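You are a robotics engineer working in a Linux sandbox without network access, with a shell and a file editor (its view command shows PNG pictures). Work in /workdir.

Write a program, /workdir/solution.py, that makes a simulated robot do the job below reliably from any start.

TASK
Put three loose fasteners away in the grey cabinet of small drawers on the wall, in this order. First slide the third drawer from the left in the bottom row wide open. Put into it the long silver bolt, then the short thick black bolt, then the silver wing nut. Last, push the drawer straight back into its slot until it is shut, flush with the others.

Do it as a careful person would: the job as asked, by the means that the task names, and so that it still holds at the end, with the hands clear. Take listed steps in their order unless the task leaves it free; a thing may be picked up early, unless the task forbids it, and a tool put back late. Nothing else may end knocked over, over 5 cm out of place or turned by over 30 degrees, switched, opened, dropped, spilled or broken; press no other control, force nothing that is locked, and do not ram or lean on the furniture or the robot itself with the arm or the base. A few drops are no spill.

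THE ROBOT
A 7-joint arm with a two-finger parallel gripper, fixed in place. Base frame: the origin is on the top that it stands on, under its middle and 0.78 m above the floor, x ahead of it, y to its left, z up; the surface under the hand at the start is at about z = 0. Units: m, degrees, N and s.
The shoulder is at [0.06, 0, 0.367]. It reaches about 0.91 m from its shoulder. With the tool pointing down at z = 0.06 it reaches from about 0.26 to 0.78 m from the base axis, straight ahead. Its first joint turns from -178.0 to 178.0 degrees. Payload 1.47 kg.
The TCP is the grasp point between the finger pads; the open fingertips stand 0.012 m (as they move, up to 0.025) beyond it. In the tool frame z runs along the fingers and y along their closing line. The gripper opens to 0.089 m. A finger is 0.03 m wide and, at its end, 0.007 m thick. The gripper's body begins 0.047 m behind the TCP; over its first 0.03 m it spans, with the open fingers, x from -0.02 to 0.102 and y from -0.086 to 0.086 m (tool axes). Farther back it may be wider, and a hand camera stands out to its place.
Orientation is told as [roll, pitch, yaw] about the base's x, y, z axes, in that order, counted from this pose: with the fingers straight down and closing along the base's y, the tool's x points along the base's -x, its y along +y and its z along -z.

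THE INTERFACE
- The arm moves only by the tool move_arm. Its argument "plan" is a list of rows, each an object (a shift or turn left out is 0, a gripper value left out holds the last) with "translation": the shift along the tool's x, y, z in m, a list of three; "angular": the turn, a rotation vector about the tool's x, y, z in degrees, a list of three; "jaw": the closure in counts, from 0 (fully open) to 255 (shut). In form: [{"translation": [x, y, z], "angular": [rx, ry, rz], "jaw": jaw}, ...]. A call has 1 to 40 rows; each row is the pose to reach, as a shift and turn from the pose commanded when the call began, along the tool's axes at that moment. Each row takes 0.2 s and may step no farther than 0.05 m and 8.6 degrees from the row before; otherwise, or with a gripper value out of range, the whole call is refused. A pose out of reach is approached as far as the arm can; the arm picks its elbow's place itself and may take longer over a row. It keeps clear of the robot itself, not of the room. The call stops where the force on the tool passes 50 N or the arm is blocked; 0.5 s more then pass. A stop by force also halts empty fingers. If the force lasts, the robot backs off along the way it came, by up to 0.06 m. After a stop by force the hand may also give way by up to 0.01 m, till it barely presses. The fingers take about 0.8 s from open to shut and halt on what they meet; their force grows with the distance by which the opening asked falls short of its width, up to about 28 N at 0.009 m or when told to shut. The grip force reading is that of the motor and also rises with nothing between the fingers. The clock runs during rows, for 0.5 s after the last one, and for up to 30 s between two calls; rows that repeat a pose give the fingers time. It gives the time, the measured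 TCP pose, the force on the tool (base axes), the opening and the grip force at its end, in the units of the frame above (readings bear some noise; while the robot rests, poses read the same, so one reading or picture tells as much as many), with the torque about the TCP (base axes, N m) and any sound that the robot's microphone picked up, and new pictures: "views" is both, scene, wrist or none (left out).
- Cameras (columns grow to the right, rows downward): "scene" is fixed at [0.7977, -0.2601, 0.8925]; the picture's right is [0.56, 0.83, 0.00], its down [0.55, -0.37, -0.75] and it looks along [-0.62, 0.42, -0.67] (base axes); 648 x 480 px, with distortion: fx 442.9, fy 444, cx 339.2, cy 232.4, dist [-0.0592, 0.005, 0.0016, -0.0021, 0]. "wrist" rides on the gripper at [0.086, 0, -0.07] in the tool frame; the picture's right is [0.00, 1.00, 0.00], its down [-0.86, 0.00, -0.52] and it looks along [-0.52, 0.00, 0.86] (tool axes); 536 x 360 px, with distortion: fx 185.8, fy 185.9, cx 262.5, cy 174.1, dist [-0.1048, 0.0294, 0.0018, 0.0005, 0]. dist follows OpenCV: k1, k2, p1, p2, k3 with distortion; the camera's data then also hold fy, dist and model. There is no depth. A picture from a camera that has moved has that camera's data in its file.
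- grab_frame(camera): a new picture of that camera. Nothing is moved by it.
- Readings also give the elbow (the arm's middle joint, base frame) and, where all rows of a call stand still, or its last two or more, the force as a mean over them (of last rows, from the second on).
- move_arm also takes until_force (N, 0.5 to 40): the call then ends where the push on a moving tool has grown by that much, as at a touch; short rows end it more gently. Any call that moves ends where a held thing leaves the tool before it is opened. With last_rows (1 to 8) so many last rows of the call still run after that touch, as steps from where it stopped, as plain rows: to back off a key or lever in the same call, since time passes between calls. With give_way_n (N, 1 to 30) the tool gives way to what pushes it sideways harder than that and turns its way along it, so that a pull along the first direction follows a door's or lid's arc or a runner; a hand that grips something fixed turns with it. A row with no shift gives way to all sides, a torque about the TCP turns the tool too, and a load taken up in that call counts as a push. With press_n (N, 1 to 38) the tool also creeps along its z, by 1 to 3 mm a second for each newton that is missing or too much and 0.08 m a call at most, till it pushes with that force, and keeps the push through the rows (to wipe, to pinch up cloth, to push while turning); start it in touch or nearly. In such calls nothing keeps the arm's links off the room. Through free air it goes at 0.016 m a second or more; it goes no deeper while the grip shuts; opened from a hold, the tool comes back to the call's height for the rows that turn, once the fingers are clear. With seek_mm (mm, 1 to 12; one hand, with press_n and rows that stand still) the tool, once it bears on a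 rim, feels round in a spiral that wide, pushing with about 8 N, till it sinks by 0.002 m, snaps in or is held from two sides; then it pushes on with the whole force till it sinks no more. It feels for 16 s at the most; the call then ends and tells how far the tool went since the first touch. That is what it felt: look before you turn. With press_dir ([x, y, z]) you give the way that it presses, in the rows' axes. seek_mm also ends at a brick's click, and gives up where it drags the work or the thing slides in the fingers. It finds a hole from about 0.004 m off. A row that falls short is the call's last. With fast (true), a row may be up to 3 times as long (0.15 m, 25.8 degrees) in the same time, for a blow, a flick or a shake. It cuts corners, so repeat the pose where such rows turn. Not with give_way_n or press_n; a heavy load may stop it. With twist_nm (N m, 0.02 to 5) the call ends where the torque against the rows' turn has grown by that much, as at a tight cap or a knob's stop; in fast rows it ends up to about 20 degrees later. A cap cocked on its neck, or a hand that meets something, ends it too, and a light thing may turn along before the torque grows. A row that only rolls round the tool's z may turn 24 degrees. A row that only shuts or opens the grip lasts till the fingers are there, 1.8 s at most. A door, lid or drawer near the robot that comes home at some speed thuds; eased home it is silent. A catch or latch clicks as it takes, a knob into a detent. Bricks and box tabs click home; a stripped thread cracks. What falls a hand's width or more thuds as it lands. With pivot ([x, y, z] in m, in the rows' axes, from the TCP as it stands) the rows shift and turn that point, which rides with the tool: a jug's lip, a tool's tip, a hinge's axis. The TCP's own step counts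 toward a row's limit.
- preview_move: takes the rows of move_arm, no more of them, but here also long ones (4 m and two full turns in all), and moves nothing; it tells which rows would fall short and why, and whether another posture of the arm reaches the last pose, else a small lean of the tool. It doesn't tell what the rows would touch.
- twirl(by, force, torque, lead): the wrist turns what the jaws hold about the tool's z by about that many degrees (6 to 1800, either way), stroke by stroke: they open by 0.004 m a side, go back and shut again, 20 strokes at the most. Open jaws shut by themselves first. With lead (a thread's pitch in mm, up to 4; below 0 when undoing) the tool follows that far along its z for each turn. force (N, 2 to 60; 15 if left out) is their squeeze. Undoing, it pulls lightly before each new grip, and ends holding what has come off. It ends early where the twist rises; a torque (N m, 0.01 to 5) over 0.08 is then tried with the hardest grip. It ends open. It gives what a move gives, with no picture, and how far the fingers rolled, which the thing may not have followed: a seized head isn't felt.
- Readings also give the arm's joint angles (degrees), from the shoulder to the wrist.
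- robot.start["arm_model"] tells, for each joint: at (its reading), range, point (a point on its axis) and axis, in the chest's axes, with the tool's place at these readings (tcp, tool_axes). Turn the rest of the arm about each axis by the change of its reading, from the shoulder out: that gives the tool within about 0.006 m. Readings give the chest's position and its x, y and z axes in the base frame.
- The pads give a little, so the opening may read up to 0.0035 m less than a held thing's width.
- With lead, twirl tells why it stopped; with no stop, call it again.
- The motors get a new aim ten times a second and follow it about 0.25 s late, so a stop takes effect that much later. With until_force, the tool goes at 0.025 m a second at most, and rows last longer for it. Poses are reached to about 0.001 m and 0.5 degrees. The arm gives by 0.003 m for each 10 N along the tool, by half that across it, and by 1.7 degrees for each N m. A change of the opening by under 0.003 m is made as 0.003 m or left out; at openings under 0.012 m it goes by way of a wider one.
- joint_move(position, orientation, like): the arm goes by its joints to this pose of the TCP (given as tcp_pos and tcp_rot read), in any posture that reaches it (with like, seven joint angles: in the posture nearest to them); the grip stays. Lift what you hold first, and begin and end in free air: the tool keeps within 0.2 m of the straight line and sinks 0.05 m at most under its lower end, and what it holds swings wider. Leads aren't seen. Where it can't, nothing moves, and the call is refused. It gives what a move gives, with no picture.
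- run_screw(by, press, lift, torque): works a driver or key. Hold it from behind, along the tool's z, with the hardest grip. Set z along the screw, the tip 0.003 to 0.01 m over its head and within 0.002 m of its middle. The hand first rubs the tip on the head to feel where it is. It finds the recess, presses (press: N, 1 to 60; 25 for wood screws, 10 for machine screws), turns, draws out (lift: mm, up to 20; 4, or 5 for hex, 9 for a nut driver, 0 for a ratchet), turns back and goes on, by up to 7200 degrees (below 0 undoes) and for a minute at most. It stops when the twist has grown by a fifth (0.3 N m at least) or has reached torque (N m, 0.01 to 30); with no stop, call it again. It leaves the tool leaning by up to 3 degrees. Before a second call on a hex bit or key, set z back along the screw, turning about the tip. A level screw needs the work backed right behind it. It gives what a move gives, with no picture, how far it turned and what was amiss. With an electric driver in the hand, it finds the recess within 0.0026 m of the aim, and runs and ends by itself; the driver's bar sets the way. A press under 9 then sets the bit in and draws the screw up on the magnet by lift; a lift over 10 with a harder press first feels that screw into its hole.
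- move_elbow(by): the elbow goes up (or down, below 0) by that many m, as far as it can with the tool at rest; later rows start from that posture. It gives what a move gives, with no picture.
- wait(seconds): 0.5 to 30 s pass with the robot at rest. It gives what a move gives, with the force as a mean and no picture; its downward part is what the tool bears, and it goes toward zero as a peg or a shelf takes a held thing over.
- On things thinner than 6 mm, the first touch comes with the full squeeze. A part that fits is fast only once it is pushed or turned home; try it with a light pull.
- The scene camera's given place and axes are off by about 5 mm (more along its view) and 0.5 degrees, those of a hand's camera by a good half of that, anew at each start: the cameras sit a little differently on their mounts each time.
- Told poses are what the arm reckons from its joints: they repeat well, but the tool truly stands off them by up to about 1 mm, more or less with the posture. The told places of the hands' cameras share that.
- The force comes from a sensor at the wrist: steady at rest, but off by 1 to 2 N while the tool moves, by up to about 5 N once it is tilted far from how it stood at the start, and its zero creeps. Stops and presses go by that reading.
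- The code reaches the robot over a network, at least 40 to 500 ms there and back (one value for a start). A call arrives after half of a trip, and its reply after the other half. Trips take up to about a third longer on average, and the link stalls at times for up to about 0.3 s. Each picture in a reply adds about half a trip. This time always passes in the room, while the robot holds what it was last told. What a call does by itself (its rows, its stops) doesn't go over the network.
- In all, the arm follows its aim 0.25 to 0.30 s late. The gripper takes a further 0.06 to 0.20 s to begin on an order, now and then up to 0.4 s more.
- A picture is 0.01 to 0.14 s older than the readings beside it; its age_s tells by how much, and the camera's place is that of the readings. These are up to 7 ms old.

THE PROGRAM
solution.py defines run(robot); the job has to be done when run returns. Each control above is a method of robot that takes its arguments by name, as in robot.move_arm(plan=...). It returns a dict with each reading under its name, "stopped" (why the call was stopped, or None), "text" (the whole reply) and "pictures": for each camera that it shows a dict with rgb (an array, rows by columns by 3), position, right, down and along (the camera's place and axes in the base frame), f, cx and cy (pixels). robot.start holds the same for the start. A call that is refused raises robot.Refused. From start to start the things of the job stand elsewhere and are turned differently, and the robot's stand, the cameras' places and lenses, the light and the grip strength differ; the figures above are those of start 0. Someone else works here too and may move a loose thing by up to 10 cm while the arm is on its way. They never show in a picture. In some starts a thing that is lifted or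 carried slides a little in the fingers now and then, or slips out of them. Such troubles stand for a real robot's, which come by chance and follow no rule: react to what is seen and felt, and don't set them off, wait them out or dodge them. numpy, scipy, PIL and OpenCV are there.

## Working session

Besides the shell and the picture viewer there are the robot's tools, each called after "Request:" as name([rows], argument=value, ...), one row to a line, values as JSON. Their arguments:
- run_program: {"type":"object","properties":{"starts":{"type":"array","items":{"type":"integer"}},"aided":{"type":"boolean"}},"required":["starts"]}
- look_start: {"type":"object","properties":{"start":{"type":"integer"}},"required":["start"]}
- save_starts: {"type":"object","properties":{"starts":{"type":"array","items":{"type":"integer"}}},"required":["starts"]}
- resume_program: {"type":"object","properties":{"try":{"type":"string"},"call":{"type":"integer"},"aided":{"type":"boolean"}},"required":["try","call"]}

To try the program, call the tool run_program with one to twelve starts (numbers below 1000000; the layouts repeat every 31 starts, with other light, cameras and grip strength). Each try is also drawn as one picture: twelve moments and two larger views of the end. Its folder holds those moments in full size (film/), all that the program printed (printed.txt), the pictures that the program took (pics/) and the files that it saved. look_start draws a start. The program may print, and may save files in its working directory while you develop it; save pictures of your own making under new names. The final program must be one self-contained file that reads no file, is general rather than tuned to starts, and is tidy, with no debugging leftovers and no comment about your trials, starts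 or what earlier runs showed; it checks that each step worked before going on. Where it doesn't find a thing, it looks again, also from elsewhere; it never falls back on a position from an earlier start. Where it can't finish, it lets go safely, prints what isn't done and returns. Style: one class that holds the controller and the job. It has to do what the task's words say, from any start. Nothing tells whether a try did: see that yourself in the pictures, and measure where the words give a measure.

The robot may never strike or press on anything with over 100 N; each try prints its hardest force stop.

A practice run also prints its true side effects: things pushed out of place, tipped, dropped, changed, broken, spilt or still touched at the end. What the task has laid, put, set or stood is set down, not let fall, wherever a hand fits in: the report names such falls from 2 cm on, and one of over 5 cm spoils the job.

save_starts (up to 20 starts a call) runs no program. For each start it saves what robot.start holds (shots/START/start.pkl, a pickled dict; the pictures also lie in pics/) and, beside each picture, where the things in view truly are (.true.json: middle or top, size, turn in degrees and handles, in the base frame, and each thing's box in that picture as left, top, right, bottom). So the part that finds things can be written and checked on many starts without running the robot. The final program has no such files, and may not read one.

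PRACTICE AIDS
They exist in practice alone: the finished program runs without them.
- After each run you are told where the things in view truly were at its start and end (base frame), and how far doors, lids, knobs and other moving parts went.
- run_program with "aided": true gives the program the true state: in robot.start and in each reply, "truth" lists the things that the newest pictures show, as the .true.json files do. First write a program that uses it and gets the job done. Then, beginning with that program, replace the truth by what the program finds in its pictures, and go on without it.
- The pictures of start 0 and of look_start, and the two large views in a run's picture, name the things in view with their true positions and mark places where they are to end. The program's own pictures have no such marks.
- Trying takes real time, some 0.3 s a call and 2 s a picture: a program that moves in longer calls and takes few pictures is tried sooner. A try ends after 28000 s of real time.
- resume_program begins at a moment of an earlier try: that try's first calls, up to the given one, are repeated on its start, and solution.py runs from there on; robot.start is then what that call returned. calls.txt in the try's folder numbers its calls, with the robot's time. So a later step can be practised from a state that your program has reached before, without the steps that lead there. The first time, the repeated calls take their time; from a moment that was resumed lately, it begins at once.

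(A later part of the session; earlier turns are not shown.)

```bash
cd /workdir && sed -n 330,822p core.py
```

```text
            score, yaw, place = self.match_grid(self.look(), np.radians(np.arange(-8, 9)), np.zeros(3),
                                                (-0.25, 0.25), (-0.08, 0.08), cell=48, thicken=3)
            if score < 0.2:
                continue
            self.set_frame(yaw, place)
            if np.linalg.norm(place) < 0.04:
                return
        raise RuntimeError('the drawer was not made out')

    def tab_pose(self, y):
        return np.array([0, y, TAB_HEIGHT]), self.facing()

    def pinches_tab(self):
        return abs(self.width - TAB_WIDTH) < 0.004

    def open_drawer(self):
        """Feel where the shut drawer's tab ends, pinch it by its sides and draw it to the stop.

        The pinched tab draws the hand onto the drawer's middle line, which fixes the frame.
        """
        self.move(self.tab_pose(TAB_TOUCH - 0.045), self.tab_pose(TAB_TOUCH - 0.022), opening=0)
        self.require(self.touch(self.tab_pose(TAB_TOUCH + 0.018)), "the drawer's tab was not felt")
        self.set_frame(0, np.array([0, self.pos[1] - TAB_TOUCH, 0]))
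        self.shift(y=-0.012)
        for _ in range(4):
            self.grip(TAB_WIDTH + 0.022)
            self.touch(self.tab_pose(-0.030), step=0.008, force=4)
            self.grip(0)
            self.require(self.pinches_tab(), "the drawer's tab was not caught")
            aside = self.pos[0]
            self.set_frame(0, np.array([aside, 0, 0]))
            if abs(aside) < 0.0025:
                break
        start = self.pos[1]
        self.move(self.tab_pose(start - TRAVEL + 0.008), step=0.01)
        self.set_frame(np.arctan2(self.pos[0], start - self.pos[1]), np.zeros(3))
        self.touch(self.tab_pose(start - TRAVEL - 0.01), step=0.0015, force=6)
        opened = start - self.pos[1] > TRAVEL - 0.006 and self.pinches_tab()
        self.grip(TAB_WIDTH + 0.02)
        self.move((self.pos + [0, -0.035, 0], self.facing()), (np.array([0, -0.2, 0.36]), self.facing(25)))
        self.require(opened, 'the drawer did not open')

    def shut_drawer(self):
        """Push the drawer home by its tab, till the tab is felt where it was at first."""
        self.require(self.swing((0, -0.21, 0.36), self.facing(25)), 'the drawer is out of reach')
        drawn_out = TAB_TOUCH - TRAVEL
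        self.move(self.tab_pose(drawn_out - 0.03), self.tab_pose(drawn_out - 0.01), opening=0)
        self.move(self.tab_pose(TAB_TOUCH - 0.008), step=0.008)
        for force in (5, 15, 30):
            self.touch(self.tab_pose(TAB_TOUCH + 0.012), step=0.0015, force=force)
            gap = TAB_TOUCH - self.pos[1]
            if gap < 0.001:
                break
        self.move(self.tab_pose(TAB_TOUCH - 0.05), (np.array([0, -0.18, 0.36]), self.facing(15)))
        self.require(gap < 0.001, 'the drawer stands out by %.0f mm' % (1000 * gap))

    def over_drawer(self, y=-0.24, z=0.345, tilt=8):
        return np.array([0, y, z]), self.downward(-np.pi / 2, (0, np.radians(tilt)))

    def drawer_gain(self):
        """Look into the open drawer; gives the area that changed since the last look (mm2)."""
        self.move(self.over_drawer(-0.082), opening=FULL_OPENING)
        floor = self.top_view(self.look(), np.array([-0.032, -0.118, DRAWER_FLOOR + LYING]), (64, 118))
        floor = np.log(cv2.GaussianBlur(floor.mean(2), (0, 0), 1.2) + 8)
        change = floor - (floor if self.contents is None else self.contents)
        self.contents = floor
        self.move(self.over_drawer())
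        return np.sum(abs(change - np.nanmedian(change)) > 0.15)

    # ---------------------------------------------------------------- seeing the fasteners

    @staticmethod
    def disc(size):
        return cv2.getStructuringElement(cv2.MORPH_ELLIPSE, (size, size))

    @staticmethod
    def solids(name):
        """A lying fastener as convex solids (mm), each with how much it stands out."""
        def ring(radius, corners):
            angles = 2 * np.pi / corners * np.arange(corners)
            return radius * np.c_[np.cos(angles), np.sin(angles)]

        if name != 'wing nut':
            return [([[x, y, 8 + z] for x in ends for y, z in ring(radius, corners)], 1)
                    for *ends, radius, corners in FASTENERS[name]['rods']]
        wings = [([[side * x, y, z] for x, z in WING for y in (-1.1, 1.1)], 0.6) for side in (1, -1)]
        return wings + [([[x, y, z] for z in (low, 8) for x, y in ring(radius, 12)], shade)
                        for low, radius, shade in ((0, 6.2, 0.5), (8, 6.2, 1), (8, 2.8, 0.1))]

    def silhouette(self, name, heading, eye):
        """A fastener in a top view taken from eye (mm from it), and a mask with a margin."""
        shape, mask = np.zeros((2, 85, 85), np.uint8)
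        for corners, shade in self.solids(name):
            corners = corners @ self.turn([0, 0, 1], heading).T
            seen = eye[:2] + (corners[:, :2] - eye[:2]) * (eye[2] - 1000 * LYING) / (eye[2] - corners[:, 2:])
            hull = cv2.convexHull(np.int32(np.round(16 * (seen + 42))))
            cv2.fillConvexPoly(shape, hull, int(255 * shade), shift=4)
            cv2.fillConvexPoly(mask, hull, 1, shift=4)
        return (cv2.GaussianBlur(np.float32(shape) / 255, (0, 0), np.linalg.norm(eye) / 230),
                np.float32(cv2.dilate(mask, self.disc(17))))

    def novelty(self, top, earlier):
        """How far each pixel of a top view belongs to a small thing that wasn't there earlier."""
        now, then = (np.log(cv2.GaussianBlur(image, (0, 0), 1) + 10) for image in (top, earlier))
        small = np.maximum(*(cv2.morphologyEx(np.nan_to_num(now), hat, self.disc(23))
                             for hat in (cv2.MORPH_TOPHAT, cv2.MORPH_BLACKHAT)))
        now -= np.nanmedian(now - then, axis=(0, 1))
        change = np.maximum(now - cv2.dilate(then, None), cv2.erode(then, None) - now)
        void = np.isnan(change + then).any(2) | (top[..., 1] > 1.6 * top[..., 0])
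        return 70 * np.where(void, 0, np.minimum(change, small).clip(0, 0.85).max(2))

    @staticmethod
    def bench_colour(image):
        green = image[..., 1] > 1.15 * image[..., 0]
        return np.median(image[green], axis=0) if green.any() else np.full(3, 50, np.float32)

    def contrast(self, top, name):
        """How far each pixel of a top view is black, or silver, rather than green like the bench."""
        bench = self.bench_colour(top)
        red, green, blue = cv2.split(np.where(np.isnan(top), bench, top) / bench[1])
        return 75 * red - 100 * green if name == 'black bolt' else 50 * np.sqrt(np.minimum(red, blue) + 0.2)

    def relief(self, view, name, corner, size):
        """A top view and how far each pixel stands out, from an earlier view if there is one."""
        top = self.top_view(view, corner, size)
        if 'earlier' in view:
            tint = self.novelty(top, self.top_view(view['earlier'], corner, size))
        else:
            tint = self.contrast(top, name)
        smooth = cv2.GaussianBlur(tint, (0, 0), 2)
        grounds = (cv2.morphologyEx(smooth, cv2.MORPH_OPEN, np.ones(box)) for box in ((35, 35), (1, 81)))
        return np.nan_to_num(top), tint - np.maximum(*grounds)

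    def fit(self, view, name, near):
        """Fit a fastener's silhouette near a place. Gives the score, place and heading."""
        reach = FASTENERS[name]['reach']
        top, relief = (image[58 - reach:reach - 58, 58 - reach:reach - 58]
                       for image in self.relief(view, name, near + [-0.1, -0.1, LYING], (201, 201)))

        def match(heading):
            shape, mask = self.silhouette(name, heading, 1000 * (view['place'] - near))
            scores = cv2.matchTemplate(relief, shape, cv2.TM_CCOEFF_NORMED, mask=mask)
            _, score, _, corner = cv2.minMaxLoc(np.nan_to_num(scores, posinf=0))
            return score, corner, heading, shape, mask

        best = max(map(match, np.radians(np.arange(0, 360, 12))), key=lambda found: found[0])
        score, (x, y), heading, shape, mask = max(map(match, best[2] + np.radians([-6, -3, 0, 3, 6])),
                                                  key=lambda found: found[0])
        relief, top = relief[y:y + 85, x:x + 85], top[y:y + 85, x:x + 85]
        place = near + np.array([x - reach, y - reach, 0]) / 1000
        inner, outer = shape > 0.6 * shape.max(), (mask > 0) & (shape < 0.05)
        colour, around = top[inner].mean(0) + 1, top[outer]
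        colourless = 0.88 < colour[1] / colour[0] < 1.38
        score *= colourless * min(1, (relief[inner].mean() - relief[outer].mean()) / 15)
        past_edge = place[1] + (np.nonzero(outer)[0] - 42) / 1000 < BENCH[0, 1] + 0.03
        on_bench = np.mean((around[:, 1] > 1.15 * around[:, 0]) | past_edge)
        if 'earlier' in view:
            ground, silver = self.bench_colour(view['rgb'][::8, ::8])[1], 0.95
        else:
            ground, silver = np.median(around[:, 1]), 1.2
            score *= np.clip(2 * on_bench - 0.8, 0, 1)
        shade = colour[1] / (ground + 1)
        right_shade = shade < 0.82 if name == 'black bolt' else shade > silver
        return Sighting(score * right_shade, place, heading, on_bench > 0.25, view)

    def under_plate(self, place):
        inside = (self.origin + self.axes @ place)[:2]
        return np.all(PLATE[0, :2] + 0.03 < inside) and np.all(inside < PLATE[2, :2] - 0.03)

    def doubts(self, place):
        return sum(np.linalg.norm((place - at)[:2]) < 0.02 for at in self.doubtful)

    def spot(self, view, name, area, least=0.6):
        """The best sighting of a fastener that the picture gives within an area, or None."""
        corner, size = np.r_[area[0] - 0.05, 0], np.int32(1000 * (area[1] - area[0]) + 100)
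        relief = cv2.GaussianBlur(self.relief(view, name, corner + [0, 0, LYING], tuple(size))[1], (0, 0), 4)
        summits = (relief == cv2.dilate(relief, np.ones((31, 31)))) & (relief > 7)
        peaks = np.argwhere(summits[50:-50, 50:-50]) + 50
        plain = {key: view[key] for key in view if key != 'earlier'}
        sightings = []
        for row, column in sorted(peaks, key=lambda at: -relief[tuple(at)])[:12]:
            near = corner + [column / 1000, row / 1000, 0]
            if self.under_plate(near):
                continue
            seen = self.fit(view, name, near)
            weight = seen.score - 0.08 * min(self.doubts(seen.place), 3)
            if weight > least and all(self.fit(plain, other, near).score < max(0.65, seen.score)
                                      for other in self.loose if other != name):
                sightings.append(seen._replace(score=weight))
        return max(sightings, key=lambda seen: seen.score, default=None)

    def survey(self, places):
        """Look down on the bench from one place after another; gives each place with its picture."""
        self.grip(FULL_OPENING)
        for x, y, height in places:
            pose = self.above(np.array([x, y, 0]), -np.pi / 2, height)
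            if pose and self.swing(*pose):
                yield (x, y, height), self.look(hide_fingers=True)

    def search(self, name, places, area, least=0.6):
        """The first sighting of a fastener within an area from any of the places, or None."""
        sightings = (self.spot(view, name, area, least) for _, view in self.survey(places))
        return next(filter(None, sightings), None)

    def search_changes(self, name):
        """Find a fallen fastener as what is new on the bench, and its height by the lines of sight."""
        views = (dict(view, earlier=self.overviews[at]) for at, view in self.survey(self.overviews))
        sightings = list(filter(None, (self.spot(view, name, BENCH, least=0.45) for view in views)))
        if not sightings:
            return None
        best = max(sightings, key=lambda seen: seen.score)
        alike = [seen for seen in sightings
                 if np.linalg.norm(seen.place - best.place) < 0.03 and seen.score > best.score - 0.2]
        heights = [0] if best.on_bench else [LOW_TOP] if len(alike) < 2 else np.arange(0, 0.03, 0.002)
        tracks = np.array([seen.place + np.outer(heights, seen.view['place'] - seen.place) / seen.view['place'][2]
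                           for seen in alike])
        return best._replace(place=tracks[:, tracks.var(0).sum(1).argmin()].mean(0))

    def look_closely(self, name, place):
        area = np.clip(place[:2] + [[-0.12], [0.12]], CLEAR_STRIP[0],
                       np.maximum(CLEAR_STRIP[1], place[:2] + 0.025))
        return self.spot(self.look(hide_fingers=True), name, area)

    # ---------------------------------------------------------------- moving the fasteners

    def leaning(self, pos, heading, tilt):
        """Fingers down, but leant along the arm to help with a place very near or very far."""
        out = (pos - self.shoulder)[:2]
        distance = np.linalg.norm(out)
        return self.downward(heading, out / distance * np.radians(tilt) * (1 if distance > 0.45 else -1))

    def easy(self, pos, rot):
        joints = self.posture(pos, rot)
        return joints is not None and 35 < np.degrees(joints[3]) < 176 and abs(joints[6]) < 2.9

    def above(self, pos, heading, distance=0.1):
        """The most upright pose that points at pos from a distance and is reached with ease, or None."""
        turns = (self.leaning(pos, heading, tilt) for tilt in TILTS)
        poses = ((pos - distance * rot[:, 2], rot) for rot in turns)
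        return next((pose for pose in poses if self.easy(*pose)), None)

    def plate_clearance(self, pos, rot):
        """The gap between the hand and the rim of the plate that the robot stands on."""
        rim = np.linspace(PLATE, np.roll(PLATE, 1, axis=0), 60).reshape(-1, 3)
        rim = ((np.vstack([rim, rim - [0, 0, 0.02]]) - self.origin) @ self.axes - pos) @ rot
        return min(np.linalg.norm(rim - np.clip(rim, *box), axis=1).min() for box in HAND_BOXES)

    def surroundings(self, name, seen):
        """Top views round a fastener: where its ground is covered, and how near other things are (mm).

        Stains look like things, so nearness counts only by the clutter or after a blocked descent.
        """
        top = self.top_view(seen.view, seen.place + [-0.08, -0.08, LYING], (161, 161))
        red, green, _ = cv2.split(cv2.GaussianBlur(top, (0, 0), 1.5) + 1)
        occupied = green < 1.12 * red
        own, margin = (np.pad(image, 38) for image in
                       self.silhouette(name, seen.heading, 1000 * (seen.view['place'] - seen.place)))
        if not seen.on_bench:
            ground = np.nanmedian(green[(margin > 0) & (own < 0.05)])
            occupied &= (abs(np.log(green / ground)) > 0.5) | (own > 0.3)
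        others = occupied & (cv2.dilate(own, self.disc(9)) < 0.1)
        if not (others.any() and (self.blocked or seen.place[1] > CLEAR_STRIP[1, 1] - 0.035)):
            return occupied, np.zeros(occupied.shape)
        return occupied, (10 - distance_transform_edt(~others) + distance_transform_edt(others)).clip(0)

    def grasp_cost(self, grasp, seen, occupied, nearness):
        """How awkward a grasp is: lopsided, a long turn away, with the camera over the clutter,
        near the robot's plate, with the fingertips by other things, or like one that has failed."""
        heading, pos, rot, opening = grasp
        over_clutter = max(0, 0.11 * rot[1, 0] + min(0, pos[1] - CLEAR_STRIP[1, 1] + 0.02))
        knuckle = pos[1] + (opening / 2 + 0.04) * abs(rot[1, 1])
        clearance = self.plate_clearance(pos, rot)
        if over_clutter > 0.05 or knuckle > TALL_THINGS or clearance < 0.002:
            return np.inf
        tips = [[x, side * (opening / 2 + y), TIP - LYING]
                for x, y, side in product((-0.012, 0, 0.012), (0, 0.005, 0.01), (1, -1))]
        columns, rows, _ = np.int32(1000 * (pos + tips @ rot.T - seen.place) + 80.5).T
        repeats = sum(np.linalg.norm(pos - other.pos) + abs(opening - other.opening)
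                      + 0.02 * abs(np.sin(heading - other.heading)) < 0.006 for other in self.failed)
        return (70 * rot[2, 1] ** 2 + 0.3 * np.sin(heading) - 0.3 * rot[:, 0] @ self.rot[:, 0]
                + 60 * over_clutter + 400 * max(0, 0.01 - clearance)
                + 12 * max(0, occupied[rows, columns].mean() - 0.06) + 0.5 * nearness[rows, columns].max()
                + 1.5 * repeats)

    @staticmethod
    def holds(kind):
        """Across a fastener or by its ends: the hand's turn to it, its offset and opening, and how odd that is."""
        for askew, shift, wider in product(np.radians(SKEWS), kind['shifts'], (0, 0.01, -0.012, -0.018)):
            oddness = 4 * abs(askew) + 80 * abs(wider) + 80 * abs(shift - kind['shifts'][0])
            yield askew, (shift, 0, LYING), kind['opening'] + wider + 0.02 * abs(askew), oddness
        for shift in (0, 0.005, -0.005, 0.01, -0.01):
            yield np.pi / 2, (0, shift, LYING), kind['length'] + 0.013, 4 + 80 * abs(shift)

    def grasps(self, name, seen):
        """The ways to take a fastener that the arm reaches, the plainest and least awkward first."""
        surroundings, options = self.surroundings(name, seen), []
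        lie = self.turn([0, 0, 1], seen.heading)
        for (askew, offset, opening, oddness), flip, tilt in product(self.holds(FASTENERS[name]),
                                                                     (0, np.pi), TILTS):
            heading = seen.heading + flip + askew
            rot = self.leaning(seen.place, heading, tilt)
            droop = (opening / 2 + 0.007) * abs(rot[2, 1]) + 0.011 * abs(rot[2, 0])
            pos = seen.place + lie @ offset - (TIP + droop - LYING) * rot[:, 2]
            grasp = Grasp(heading, pos, rot, opening)
            options.append((oddness + tilt / 10 + self.grasp_cost(grasp, seen, *surroundings), grasp))
        options.sort(key=lambda option: option[0])
        return (grasp for cost, grasp in options if cost < np.inf and self.easy(grasp.pos, grasp.rot))

    @staticmethod
    def short_of(grasp, distance):
        return grasp.pos - distance * grasp.rot[:, 2], grasp.rot

    def hover(self, grasp):
        """A pose over a grasp, or before it, where the hand has room to turn; or None."""
        return self.above(np.minimum(grasp.pos, [np.inf, CLEAR_STRIP[1, 1], np.inf]), grasp.heading, 0.125)

    def close_to(self, pos, rot):
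        return np.linalg.norm(pos - self.pos) < 0.04 and self.rot[:, 0] @ rot[:, 0] > -0.2

    def choices(self, name, seen, nearest_first):
        """The best grasps, each with its hover pose; those under the hand may be put first."""
        pairs = ((grasp, self.hover(grasp)) for grasp in islice(self.grasps(name, seen), 60))
        pairs = (pair for pair in pairs if pair[1])
        return sorted(pairs, key=lambda pair: not self.close_to(*pair[1])) if nearest_first else pairs

    def in_reach(self, grasp):
        places = np.array([self.short_of(grasp, distance)[0] for distance in (0.08, 0.035, -0.006)])
        plan = self.rows(places, Rotation.from_matrix([grasp.rot] * 3))
        plan[0]['jaw'] = self.jaw(grasp.opening)
        return 'every row is in reach' in self.robot.preview_move(plan=plan)['text']

    def approach(self, name):
        """Find a fastener, hover over it and look again. Gives the grasp to take it, or None."""
        in_the_clear = self.search(name, SURVEYS, CLEAR_STRIP)
        seen = in_the_clear or self.search_changes(name) or self.search(name, OVERVIEWS, BENCH, least=0.66)
        if seen is None:
            self.require(self.doubtful, 'the %s was not found' % name)
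            self.doubtful = []
            return None
        for looks in range(5):
            for grasp, hover in self.choices(name, seen, nearest_first=looks > 1):
                if looks and self.close_to(*hover):
                    if self.in_reach(grasp):
                        return grasp
                elif self.swing(*hover):
                    break
            else:
                return None
            closer = self.look_closely(name, seen.place) if in_the_clear else seen
            if not (closer or self.doubts(seen.place)):
                self.doubtful.append(seen.place)
                return None
            seen = closer or seen
        return None

    def descend(self, grasp, opening=None):
        """Feel down along a grasp, or a little aside if a finger lands on something. False if blocked."""
        self.move(self.short_of(grasp, 0.11), opening=opening)
        if self.touch(self.short_of(grasp, 0.025), step=0.005, force=5):
            return False
        for aside in (0, 0.003, -0.003, 0.006, -0.006):
            beside = grasp._replace(pos=grasp.pos + aside * grasp.rot[:, 1])
            if aside:
                self.move((self.pos - 0.008 * grasp.rot[:, 2], grasp.rot), self.short_of(beside, 0.025))
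            self.touch(self.short_of(beside, TIP - 0.007 - grasp.pos[2]), step=0.003)
            if self.pos[2] < grasp.pos[2] + 0.007:
                return True
        return False

    def lift(self, grasp):
        """Go up from a grasp; what is held near the bench's edge is first drawn in from it."""
        if self.holding and grasp.pos[1] < OFF_THE_EDGE:
            inland = np.maximum(grasp.pos, [self.shoulder[0] + OFF_THE_STAND, OFF_THE_EDGE, 0])
            low, high = (self.above(inland, grasp.heading, distance) for distance in (0.04, 0.125))
            if low and high:
                return self.move(self.short_of(grasp, 0.03), low, high, step=0.025)
        clear = self.short_of(grasp, max(0.09, self.pos[2] + 0.01 - grasp.pos[2]))
        return self.move(clear, self.hover(grasp), step=0.025)

    def pick(self, name, grasp):
        """Come down around a fastener, shut the fingers and lift. False if it isn't held then."""
        if self.descend(grasp, grasp.opening):
            self.shift(z=max(0, 1.2 * grasp.opening ** 2 - 0.01 * abs(grasp.rot[2, 1])))
            self.grip(0)
            kind = FASTENERS[name]
            if not (self.holding and (self.width < kind['span'] or abs(self.width - kind['length']) < 0.004)):
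                self.grip(grasp.opening)
        else:
            self.blocked = True
        if not self.holding:
            self.doubtful.append(grasp.pos)
            self.failed.append(grasp)
        return self.lift(grasp) and self.holding

    def carry(self, pos, rot):
        """Take the hand to a downward pose, round the stand and turning the way its wrist allows."""
        roll = self.posture(pos, rot)[6] - self.joints[6]
        heading = np.arctan2(self.rot[1, 0], self.rot[0, 0])
        sweep = self.wrap(np.arctan2(rot[1, 0], rot[0, 0]) - heading + roll) - roll
        start, lean = self.pos, self.rot[:2, 2]
        poses = []
        for part in (0.2, 0.4, 0.6, 0.8):
            place = start + (pos - start) * part
            out = (place - self.shoulder) * [1, 1, 0]
            place += out * max(0, OFF_THE_STAND / np.linalg.norm(out) - 1)
            poses.append((place, self.downward(heading + sweep * part, lean + (rot[:2, 2] - lean) * part)))
        return self.move(*poses, (pos, rot))

    def set_down(self, y, tilt):
        """Lower the held thing into the drawer. True if it came to bear low enough and was let go."""
        floor = DRAWER_FLOOR + TIP
        entry = self.over_drawer(-0.082, tilt=tilt)
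        if not self.move(entry):
            return False
        inside = self.over_drawer(np.clip(y, -0.09, -0.07), floor + 0.03, tilt)
        if not self.touch(inside, self.over_drawer(y, floor + 0.018, tilt), step=0.006):
            self.touch(self.over_drawer(y, floor - 0.006, tilt))
        low = self.pos[2] < floor + 0.025
        laid = low and self.holding
        if laid:
            self.grip(self.width + 0.0045)
        way_out = [(self.pos + [0, 0, 0.018], self.rot), inside] if low else []
        self.move(*way_out, entry, step=0.012)
        return laid

    def put_back(self, grasp):
        """Lay the held thing down on the open part of the bench, as near as may be to where it was taken."""
        left = self.shoulder[0] + OFF_THE_STAND
        pos = np.clip(grasp.pos, [left, OFF_THE_EDGE, TIP], [left + 0.3, OFF_THE_CLUTTER, TIP])
        spot = Grasp(-np.pi / 2, pos, self.downward(-np.pi / 2), self.width + 0.008)
        self.carry(*self.short_of(spot, 0.125))
        self.descend(spot)
        self.grip(spot.opening)
        self.move(self.short_of(spot, 0.125), step=0.025)

    def put_away(self, name):
        """Take a fastener to the drawer, anew after each mishap, till it is seen inside."""
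        kind = FASTENERS[name]
        self.doubtful, self.failed, self.blocked = [], [], False
        for _ in range(20):
            grasp = self.grasp = self.approach(name)
            if grasp is None:
                continue
            if self.pick(name, grasp) and self.width < kind['span'] and self.carry(*self.over_drawer()):
                laid = False
                for y, tilt in (kind['spot'], (-0.075, 8)):
                    if self.holding:
                        laid = self.set_down(y, tilt)
                if self.holding:
                    self.move(self.over_drawer())
                elif self.drawer_gain() > (60 if laid else 250):
                    self.loose.remove(name)
                    return
            if self.holding:
                self.failed.append(grasp)
                self.put_back(grasp)
        raise RuntimeError('the %s could not be put away' % name)

    # ---------------------------------------------------------------- the job

    def prepare(self):
        """Find and open the drawer, and note how it and the bench look before anything is moved."""
        self.find_cabinet()
        self.face_drawer()
        self.open_drawer()
        self.require(self.swing(*self.over_drawer()), 'the drawer is out of reach')
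        self.drawer_gain()
        self.overviews = dict(self.survey(OVERVIEWS))

    def let_go(self):
        """Lay down or release what the hand still holds, and draw the hand back."""
        if self.holding and self.grasp:
            self.put_back(self.grasp)
        elif self.holding:
            self.grip(self.width + 0.02)
        self.move((self.pos - 0.04 * self.rot[:, 2], self.rot))

    def run(self):
        steps = [('open the drawer', self.prepare),
                 *(('put away the ' + name, partial(self.put_away, name)) for name in FASTENERS),
                 ('shut the drawer', self.shut_drawer)]
        for done, (_, step) in enumerate(steps):
            try:
                step()
            except (RuntimeError, self.robot.Refused) as trouble:
                print('Stopped: %s. Not done: %s.' % (trouble, ', '.join(label for label, _ in steps[done:])))
                with suppress(self.robot.Refused):
                    self.let_go()
                return


def run(robot):
    Job(robot).run()
```

```bash
cd /workdir && cat mk.sh && cat dev.py && cat mkres.py && cat rep2.py && cat chk.py
```

```text
#!/bin/sh
(cat core.py; echo "DROPS=${1:-0}"; cat dev.py) > solution.py; python3 -c "import solution"


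import pickle, time, traceback
LOG = []
def say(*a): LOG.append(' '.join(str(x) for x in a))
class Tap:
    def __init__(s, robot):
        s.r = robot; s.start = robot.start; s.Refused = robot.Refused; s.log = [('start', robot.start, None)]; s.job = None; s.n = 0
        s.truth = {t['name']: t for t in robot.start.get('truth', [])}
    def __getattr__(s, name):
        def call(**k):
            st = [f.name for f in traceback.extract_stack()[:-1]]
            tag = '>'.join([n for n in st[st.index('run') + 2:] if n not in ('move', 'touch', 'shift', 'look', 'swing', '<genexpr>', 'survey', 'put_away', 'run', 'prepare', '<module>')][-2:])
            s.n += 1
            try: rep = getattr(s.r, name)(**k)
            except s.Refused as e:
                say(s.n, tag, name, 'REFUSED', e); raise
            j = s.job
            s.log.append((tag, rep, (j.origin.copy(), j.axes.copy())))
            for t in rep.get('truth', []): s.truth[t['name']] = t
            if 'tcp_pos' in rep:
                ex = [l for l in rep['text'].split('\n') if (':' not in l or l.startswith('sound')) and not l.startswith('stopped')]
                say('%3d %-24s %s t%.0f' % (s.n, tag, name[0], rep['time_s']), (j.axes.T @ (rep['tcp_pos'] - j.origin) * 1000).round(1), 'F', (j.axes.T @ rep['contact_force']).round(1), 'w%.1f' % (rep['width'] * 1000), np.round(rep['joint angles']).astype(int), 'g%.0f' % rep['gripper_force'], (rep['stopped'] or '').split(';')[0].replace('the force on the tool changed by as much as was asked', 'TOUCH'), ' '.join(ex))
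            return rep
        return call
class Dev(Job):
    def err(s, yaw, place):
        d = [t for n, t in s.robot.truth.items() if n.startswith('bottom third') and 'axis' in t]
        if not d: return ''
        d = d[0]; Y = -np.array(d['axis']); C = np.c_[np.cross(Y, [0, 0, 1]), Y, [0, 0, 1]]
        o = np.array(d['handles'][0]) - np.array(d['axis']) * d['now'] + Y * .013; o[2] = 0
        A = C.T @ s.axes @ s.turn([0, 0, 1], yaw)
        return 'err %s yaw %.2f' % ((C.T @ (s.origin + s.axes @ place - o) * 1000).round(1)[:2], np.degrees(np.arctan2(A[1, 0], A[0, 0])))
    def match_grid(s, *a, **k):
        r = super().match_grid(*a, **k); say('    GRID %.2f' % r[0], s.err(*r[1:])); return r
    def set_frame(s, yaw, place):
        super().set_frame(yaw, place); say('    FRAME', s.err(0, np.zeros(3)))
    def true_pose(s, name):
        t = s.robot.truth.get({'long bolt': 'bolt'}.get(name, name))
        if t is None: return None
        p = s.axes.T @ (t['centre'] - s.origin); p[2] = 0
        return p, np.radians(t['yaw']) - np.arctan2(s.axes[1, 0], s.axes[0, 0])
    def truths(s):
        return [(n[:5], (s.axes.T @ (t['centre'] - s.origin) * 1000).round().astype(int).tolist(), round(t['yaw'] - np.degrees(np.arctan2(s.axes[1, 0], s.axes[0, 0]))), round(t['tilt'])) for n, t in s.robot.truth.items() if n in ('bolt', 'black bolt', 'wing nut')]
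    def drawer_gain(s):
        r = super().drawer_gain(); say('    GAIN', r, s.truths()); return r
    def fit(s, view, name, near):
        r = super().fit(view, name, near); s.fits.append((name[0], round(float(r[0]), 2), (r[1][:2] * 1000).round().astype(int).tolist())); return r
    def error(s, name, r):
        t = s.true_pose(name)
        if not (r and t): return ''
        d = (r.place - t[0]) * 1000; k = 2 if name == 'wing nut' else 1
        return 'err side %.1f along %.1f dh %.0f' % (d @ s.rot[:, 1], d[:2] @ s.rot[:2, 0], np.degrees(s.wrap(k * (r.heading - t[1]))) / k)
    def spot(s, view, name, area, *a, **k):
        s.fits = []; r = super().spot(view, name, area, *a, **k)
        say('    SPOT', name, 'CH' * ('earlier' in view), r and ((r.place[:2] * 1000).round(), round(np.degrees(r.heading))), s.error(name, r), len(s.fits), [f for f in s.fits if f[1] > .3]); return r
    def search_changes(s, name):
        r = super().search_changes(name); say('    CHANGE', name, r and (r.place * 1000).round(), s.error(name, r), [t for t in s.truths() if t[0] == {'long ': 'bolt'}.get(name[:5], name[:5])]); return r
    if DROPS:
        def put_away(s, name):
            s.drops = DROPS[['long bolt', 'black bolt', 'wing nut'].index(name)]; s.name = name; s.rng = np.random.default_rng(int(s.robot.start['tcp_pos'][0] * 1e4) % 1000 + len(name))
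            return super().put_away(name)
        def carry(s, pos, rot):
            if s.drops == 0 or pos[2] < .3: return super().carry(pos, rot)
            s.drops -= 1; a = s.rng.uniform(.45, .9); p = s.pos + min(a, 1) * (pos - s.pos) + [0, max(0, a - 1) * .4, 0]
            if super().carry(p, s.downward(-np.pi / 2 + s.rng.uniform(-.8, .8))): s.grip(.05); s.robot.wait(seconds=1.5); say('    DROP', s.name, (p * 1000).round())
            return False
    def pick(s, name, g):
        say('    PICK', name, (g.pos * 1000).round(), round(np.degrees(g.heading)), 'open %.0f' % (g.opening * 1000)); r = super().pick(name, g); say('    HELD', r, '%.1f' % (s.width * 1000)); return r
    def in_reach(s, g):
        r = super().in_reach(g); say('    REACH', r, 'tilt %.0f' % np.degrees(np.arccos(min(1, -g.rot[2, 2]))), 'clear %.3f' % s.plate_clearance(g.pos, g.rot)); return r
def run(robot):
    np.set_printoptions(suppress=True, linewidth=200)
    tap = Tap(robot); job = Dev(tap); tap.job = job
    try: job.run()
    finally:
        pickle.dump(tap.log, open('log.pkl', 'wb')); open('dev.txt', 'w').write('\n'.join(LOG) + '\n')
import sys,pickle,numpy as np
run,names=sys.argv[1],sys.argv[2].split(',')
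L=pickle.load(open(f'runs/{run}/log.pkl','rb')); o,a=L[-1][2]; s=L[0][1]
src=open('core.py').read()+'\nDROPS=0\n'+open('dev.py').read()+f'''
def run(robot):
    np.set_printoptions(suppress=True, linewidth=200)
    robot.start.setdefault('arm_model', {({k:np.array(v).tolist() for k,v in s['arm_model'].items() if k in ('at','range','point','axis','tcp','tool_axes')})!r})
    tap = Tap(robot); job = Dev(tap); tap.job = job
    job.origin, job.axes = np.array({o.tolist()}), np.array({a.tolist()})
    try:
        for name in {names!r}:
            for _ in range(5):
                g = job.approach(name)
                if g and job.pick(name, g): break
    finally:
        pickle.dump(tap.log, open('log.pkl', 'wb')); open('dev.txt', 'w').write('\\n'.join(LOG) + '\\n')
'''
open('solution.py','w').write(src)
import sys,glob,re
for run in sorted(glob.glob('runs/%s*'%sys.argv[1])):
    L=open(run+'/dev.txt').read().split('\n'); print('\n==',run[5:]); out=[]; z=None; last=None; n='0'
    for l in L:
        m=re.match(r'\s*(\d+) (\S*) +[mj] t\d+ \[(.*?)\]',l)
        if m:
            n=m[1]
            if 'descend' in m[2]: z=float(m[3].split()[2])
            if 'force on the tool passed' in l or '50 N' in l: out.append('FORCE@%s %s [%s]'%(n,m[2],' '.join(m[3].split())))
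            if 'left the tool' in l: out.append('SLIP@%s %s [%s]'%(n,m[2],' '.join(m[3].split())))
            if 'put_back>carry' in l: out.append('putback@'+n)
        elif 'DROP' in l: out.append('\n DROP@%s %s'%(n,' '.join(l.split()[1:])))
        elif 'CHANGE' in l:
            t=re.search(r"\[\('.*?', (\[.*?\]), (-?\d+), (\d+)",l); t=t and '%s h%s t%s'%t.groups()
            if t!=last: out.append('true %s'%t); last=t
            if 'None' in l: out.append('noCH')
        elif 'PICK' in l: m=re.search(r'\[(.*?)\] (-?\d+) open (\d+)',l); p=[int(float(x)) for x in m[1].split()]; pk='%s@%s(%d,%d h%d o%s'%(l.split()[1][0],n,p[0],p[1],int(m[2])%360,m[3])
        elif 'HELD' in l: out.append(pk+' z%.0f%s)'%(z,' HELD'+l.split()[2] if 'True' in l else ''))
        elif 'GAIN' in l: out.append('gain'+l.split()[1])
    print(' '.join(out)[:int(sys.argv[2]) if len(sys.argv)>2 else 1500])
import sys,glob,json,cv2,numpy as np
from mont import mont
ims=[]
for run in sorted(glob.glob('runs/%s_*'%sys.argv[1])):
    if "Stopped" in open(run+"/printed.txt").read(): print(run,open(run+"/printed.txt").read())
    J=sorted(glob.glob(run+'/pics/*_wrist.json')); last=json.load(open(J[-1]))
    D=[j for j in J if np.linalg.norm(np.subtract(json.load(open(j))['position'],last['position']))<.005]
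    a=cv2.imread(D[-1][:-4]+'png')[70:230,192:332]; a=cv2.resize(a,None,fx=2,fy=2,interpolation=cv2.INTER_CUBIC)
    a=(a*(130/np.percentile(a,70))).clip(0,255).astype(np.uint8)
    cv2.putText(a,run.split('start')[1],(4,18),0,.6,(0,255,255),2); ims.append(a)
    C=[l.split() for l in open(run+'/calls.txt')]
    pv=[i for i,c in enumerate(C) if c[-1]=='preview_move']
    tries=[]
    for i in pv:
        n=0
        while C[i+1+n][-1]=='move_arm': n+=1
        if n: tries.append('%d:%d%s'%(i+1,n,C[i+1+n][-1][0]))
    print(run[5:],'drawer looks',len(D),'picks (call:moves,next)',*tries)
cv2.imwrite('v/a.png',mont(ims,5))
```

```bash
cd /workdir && cp core.py core_v7c.py && ./mk.sh && echo ok
```

```text
ok
```

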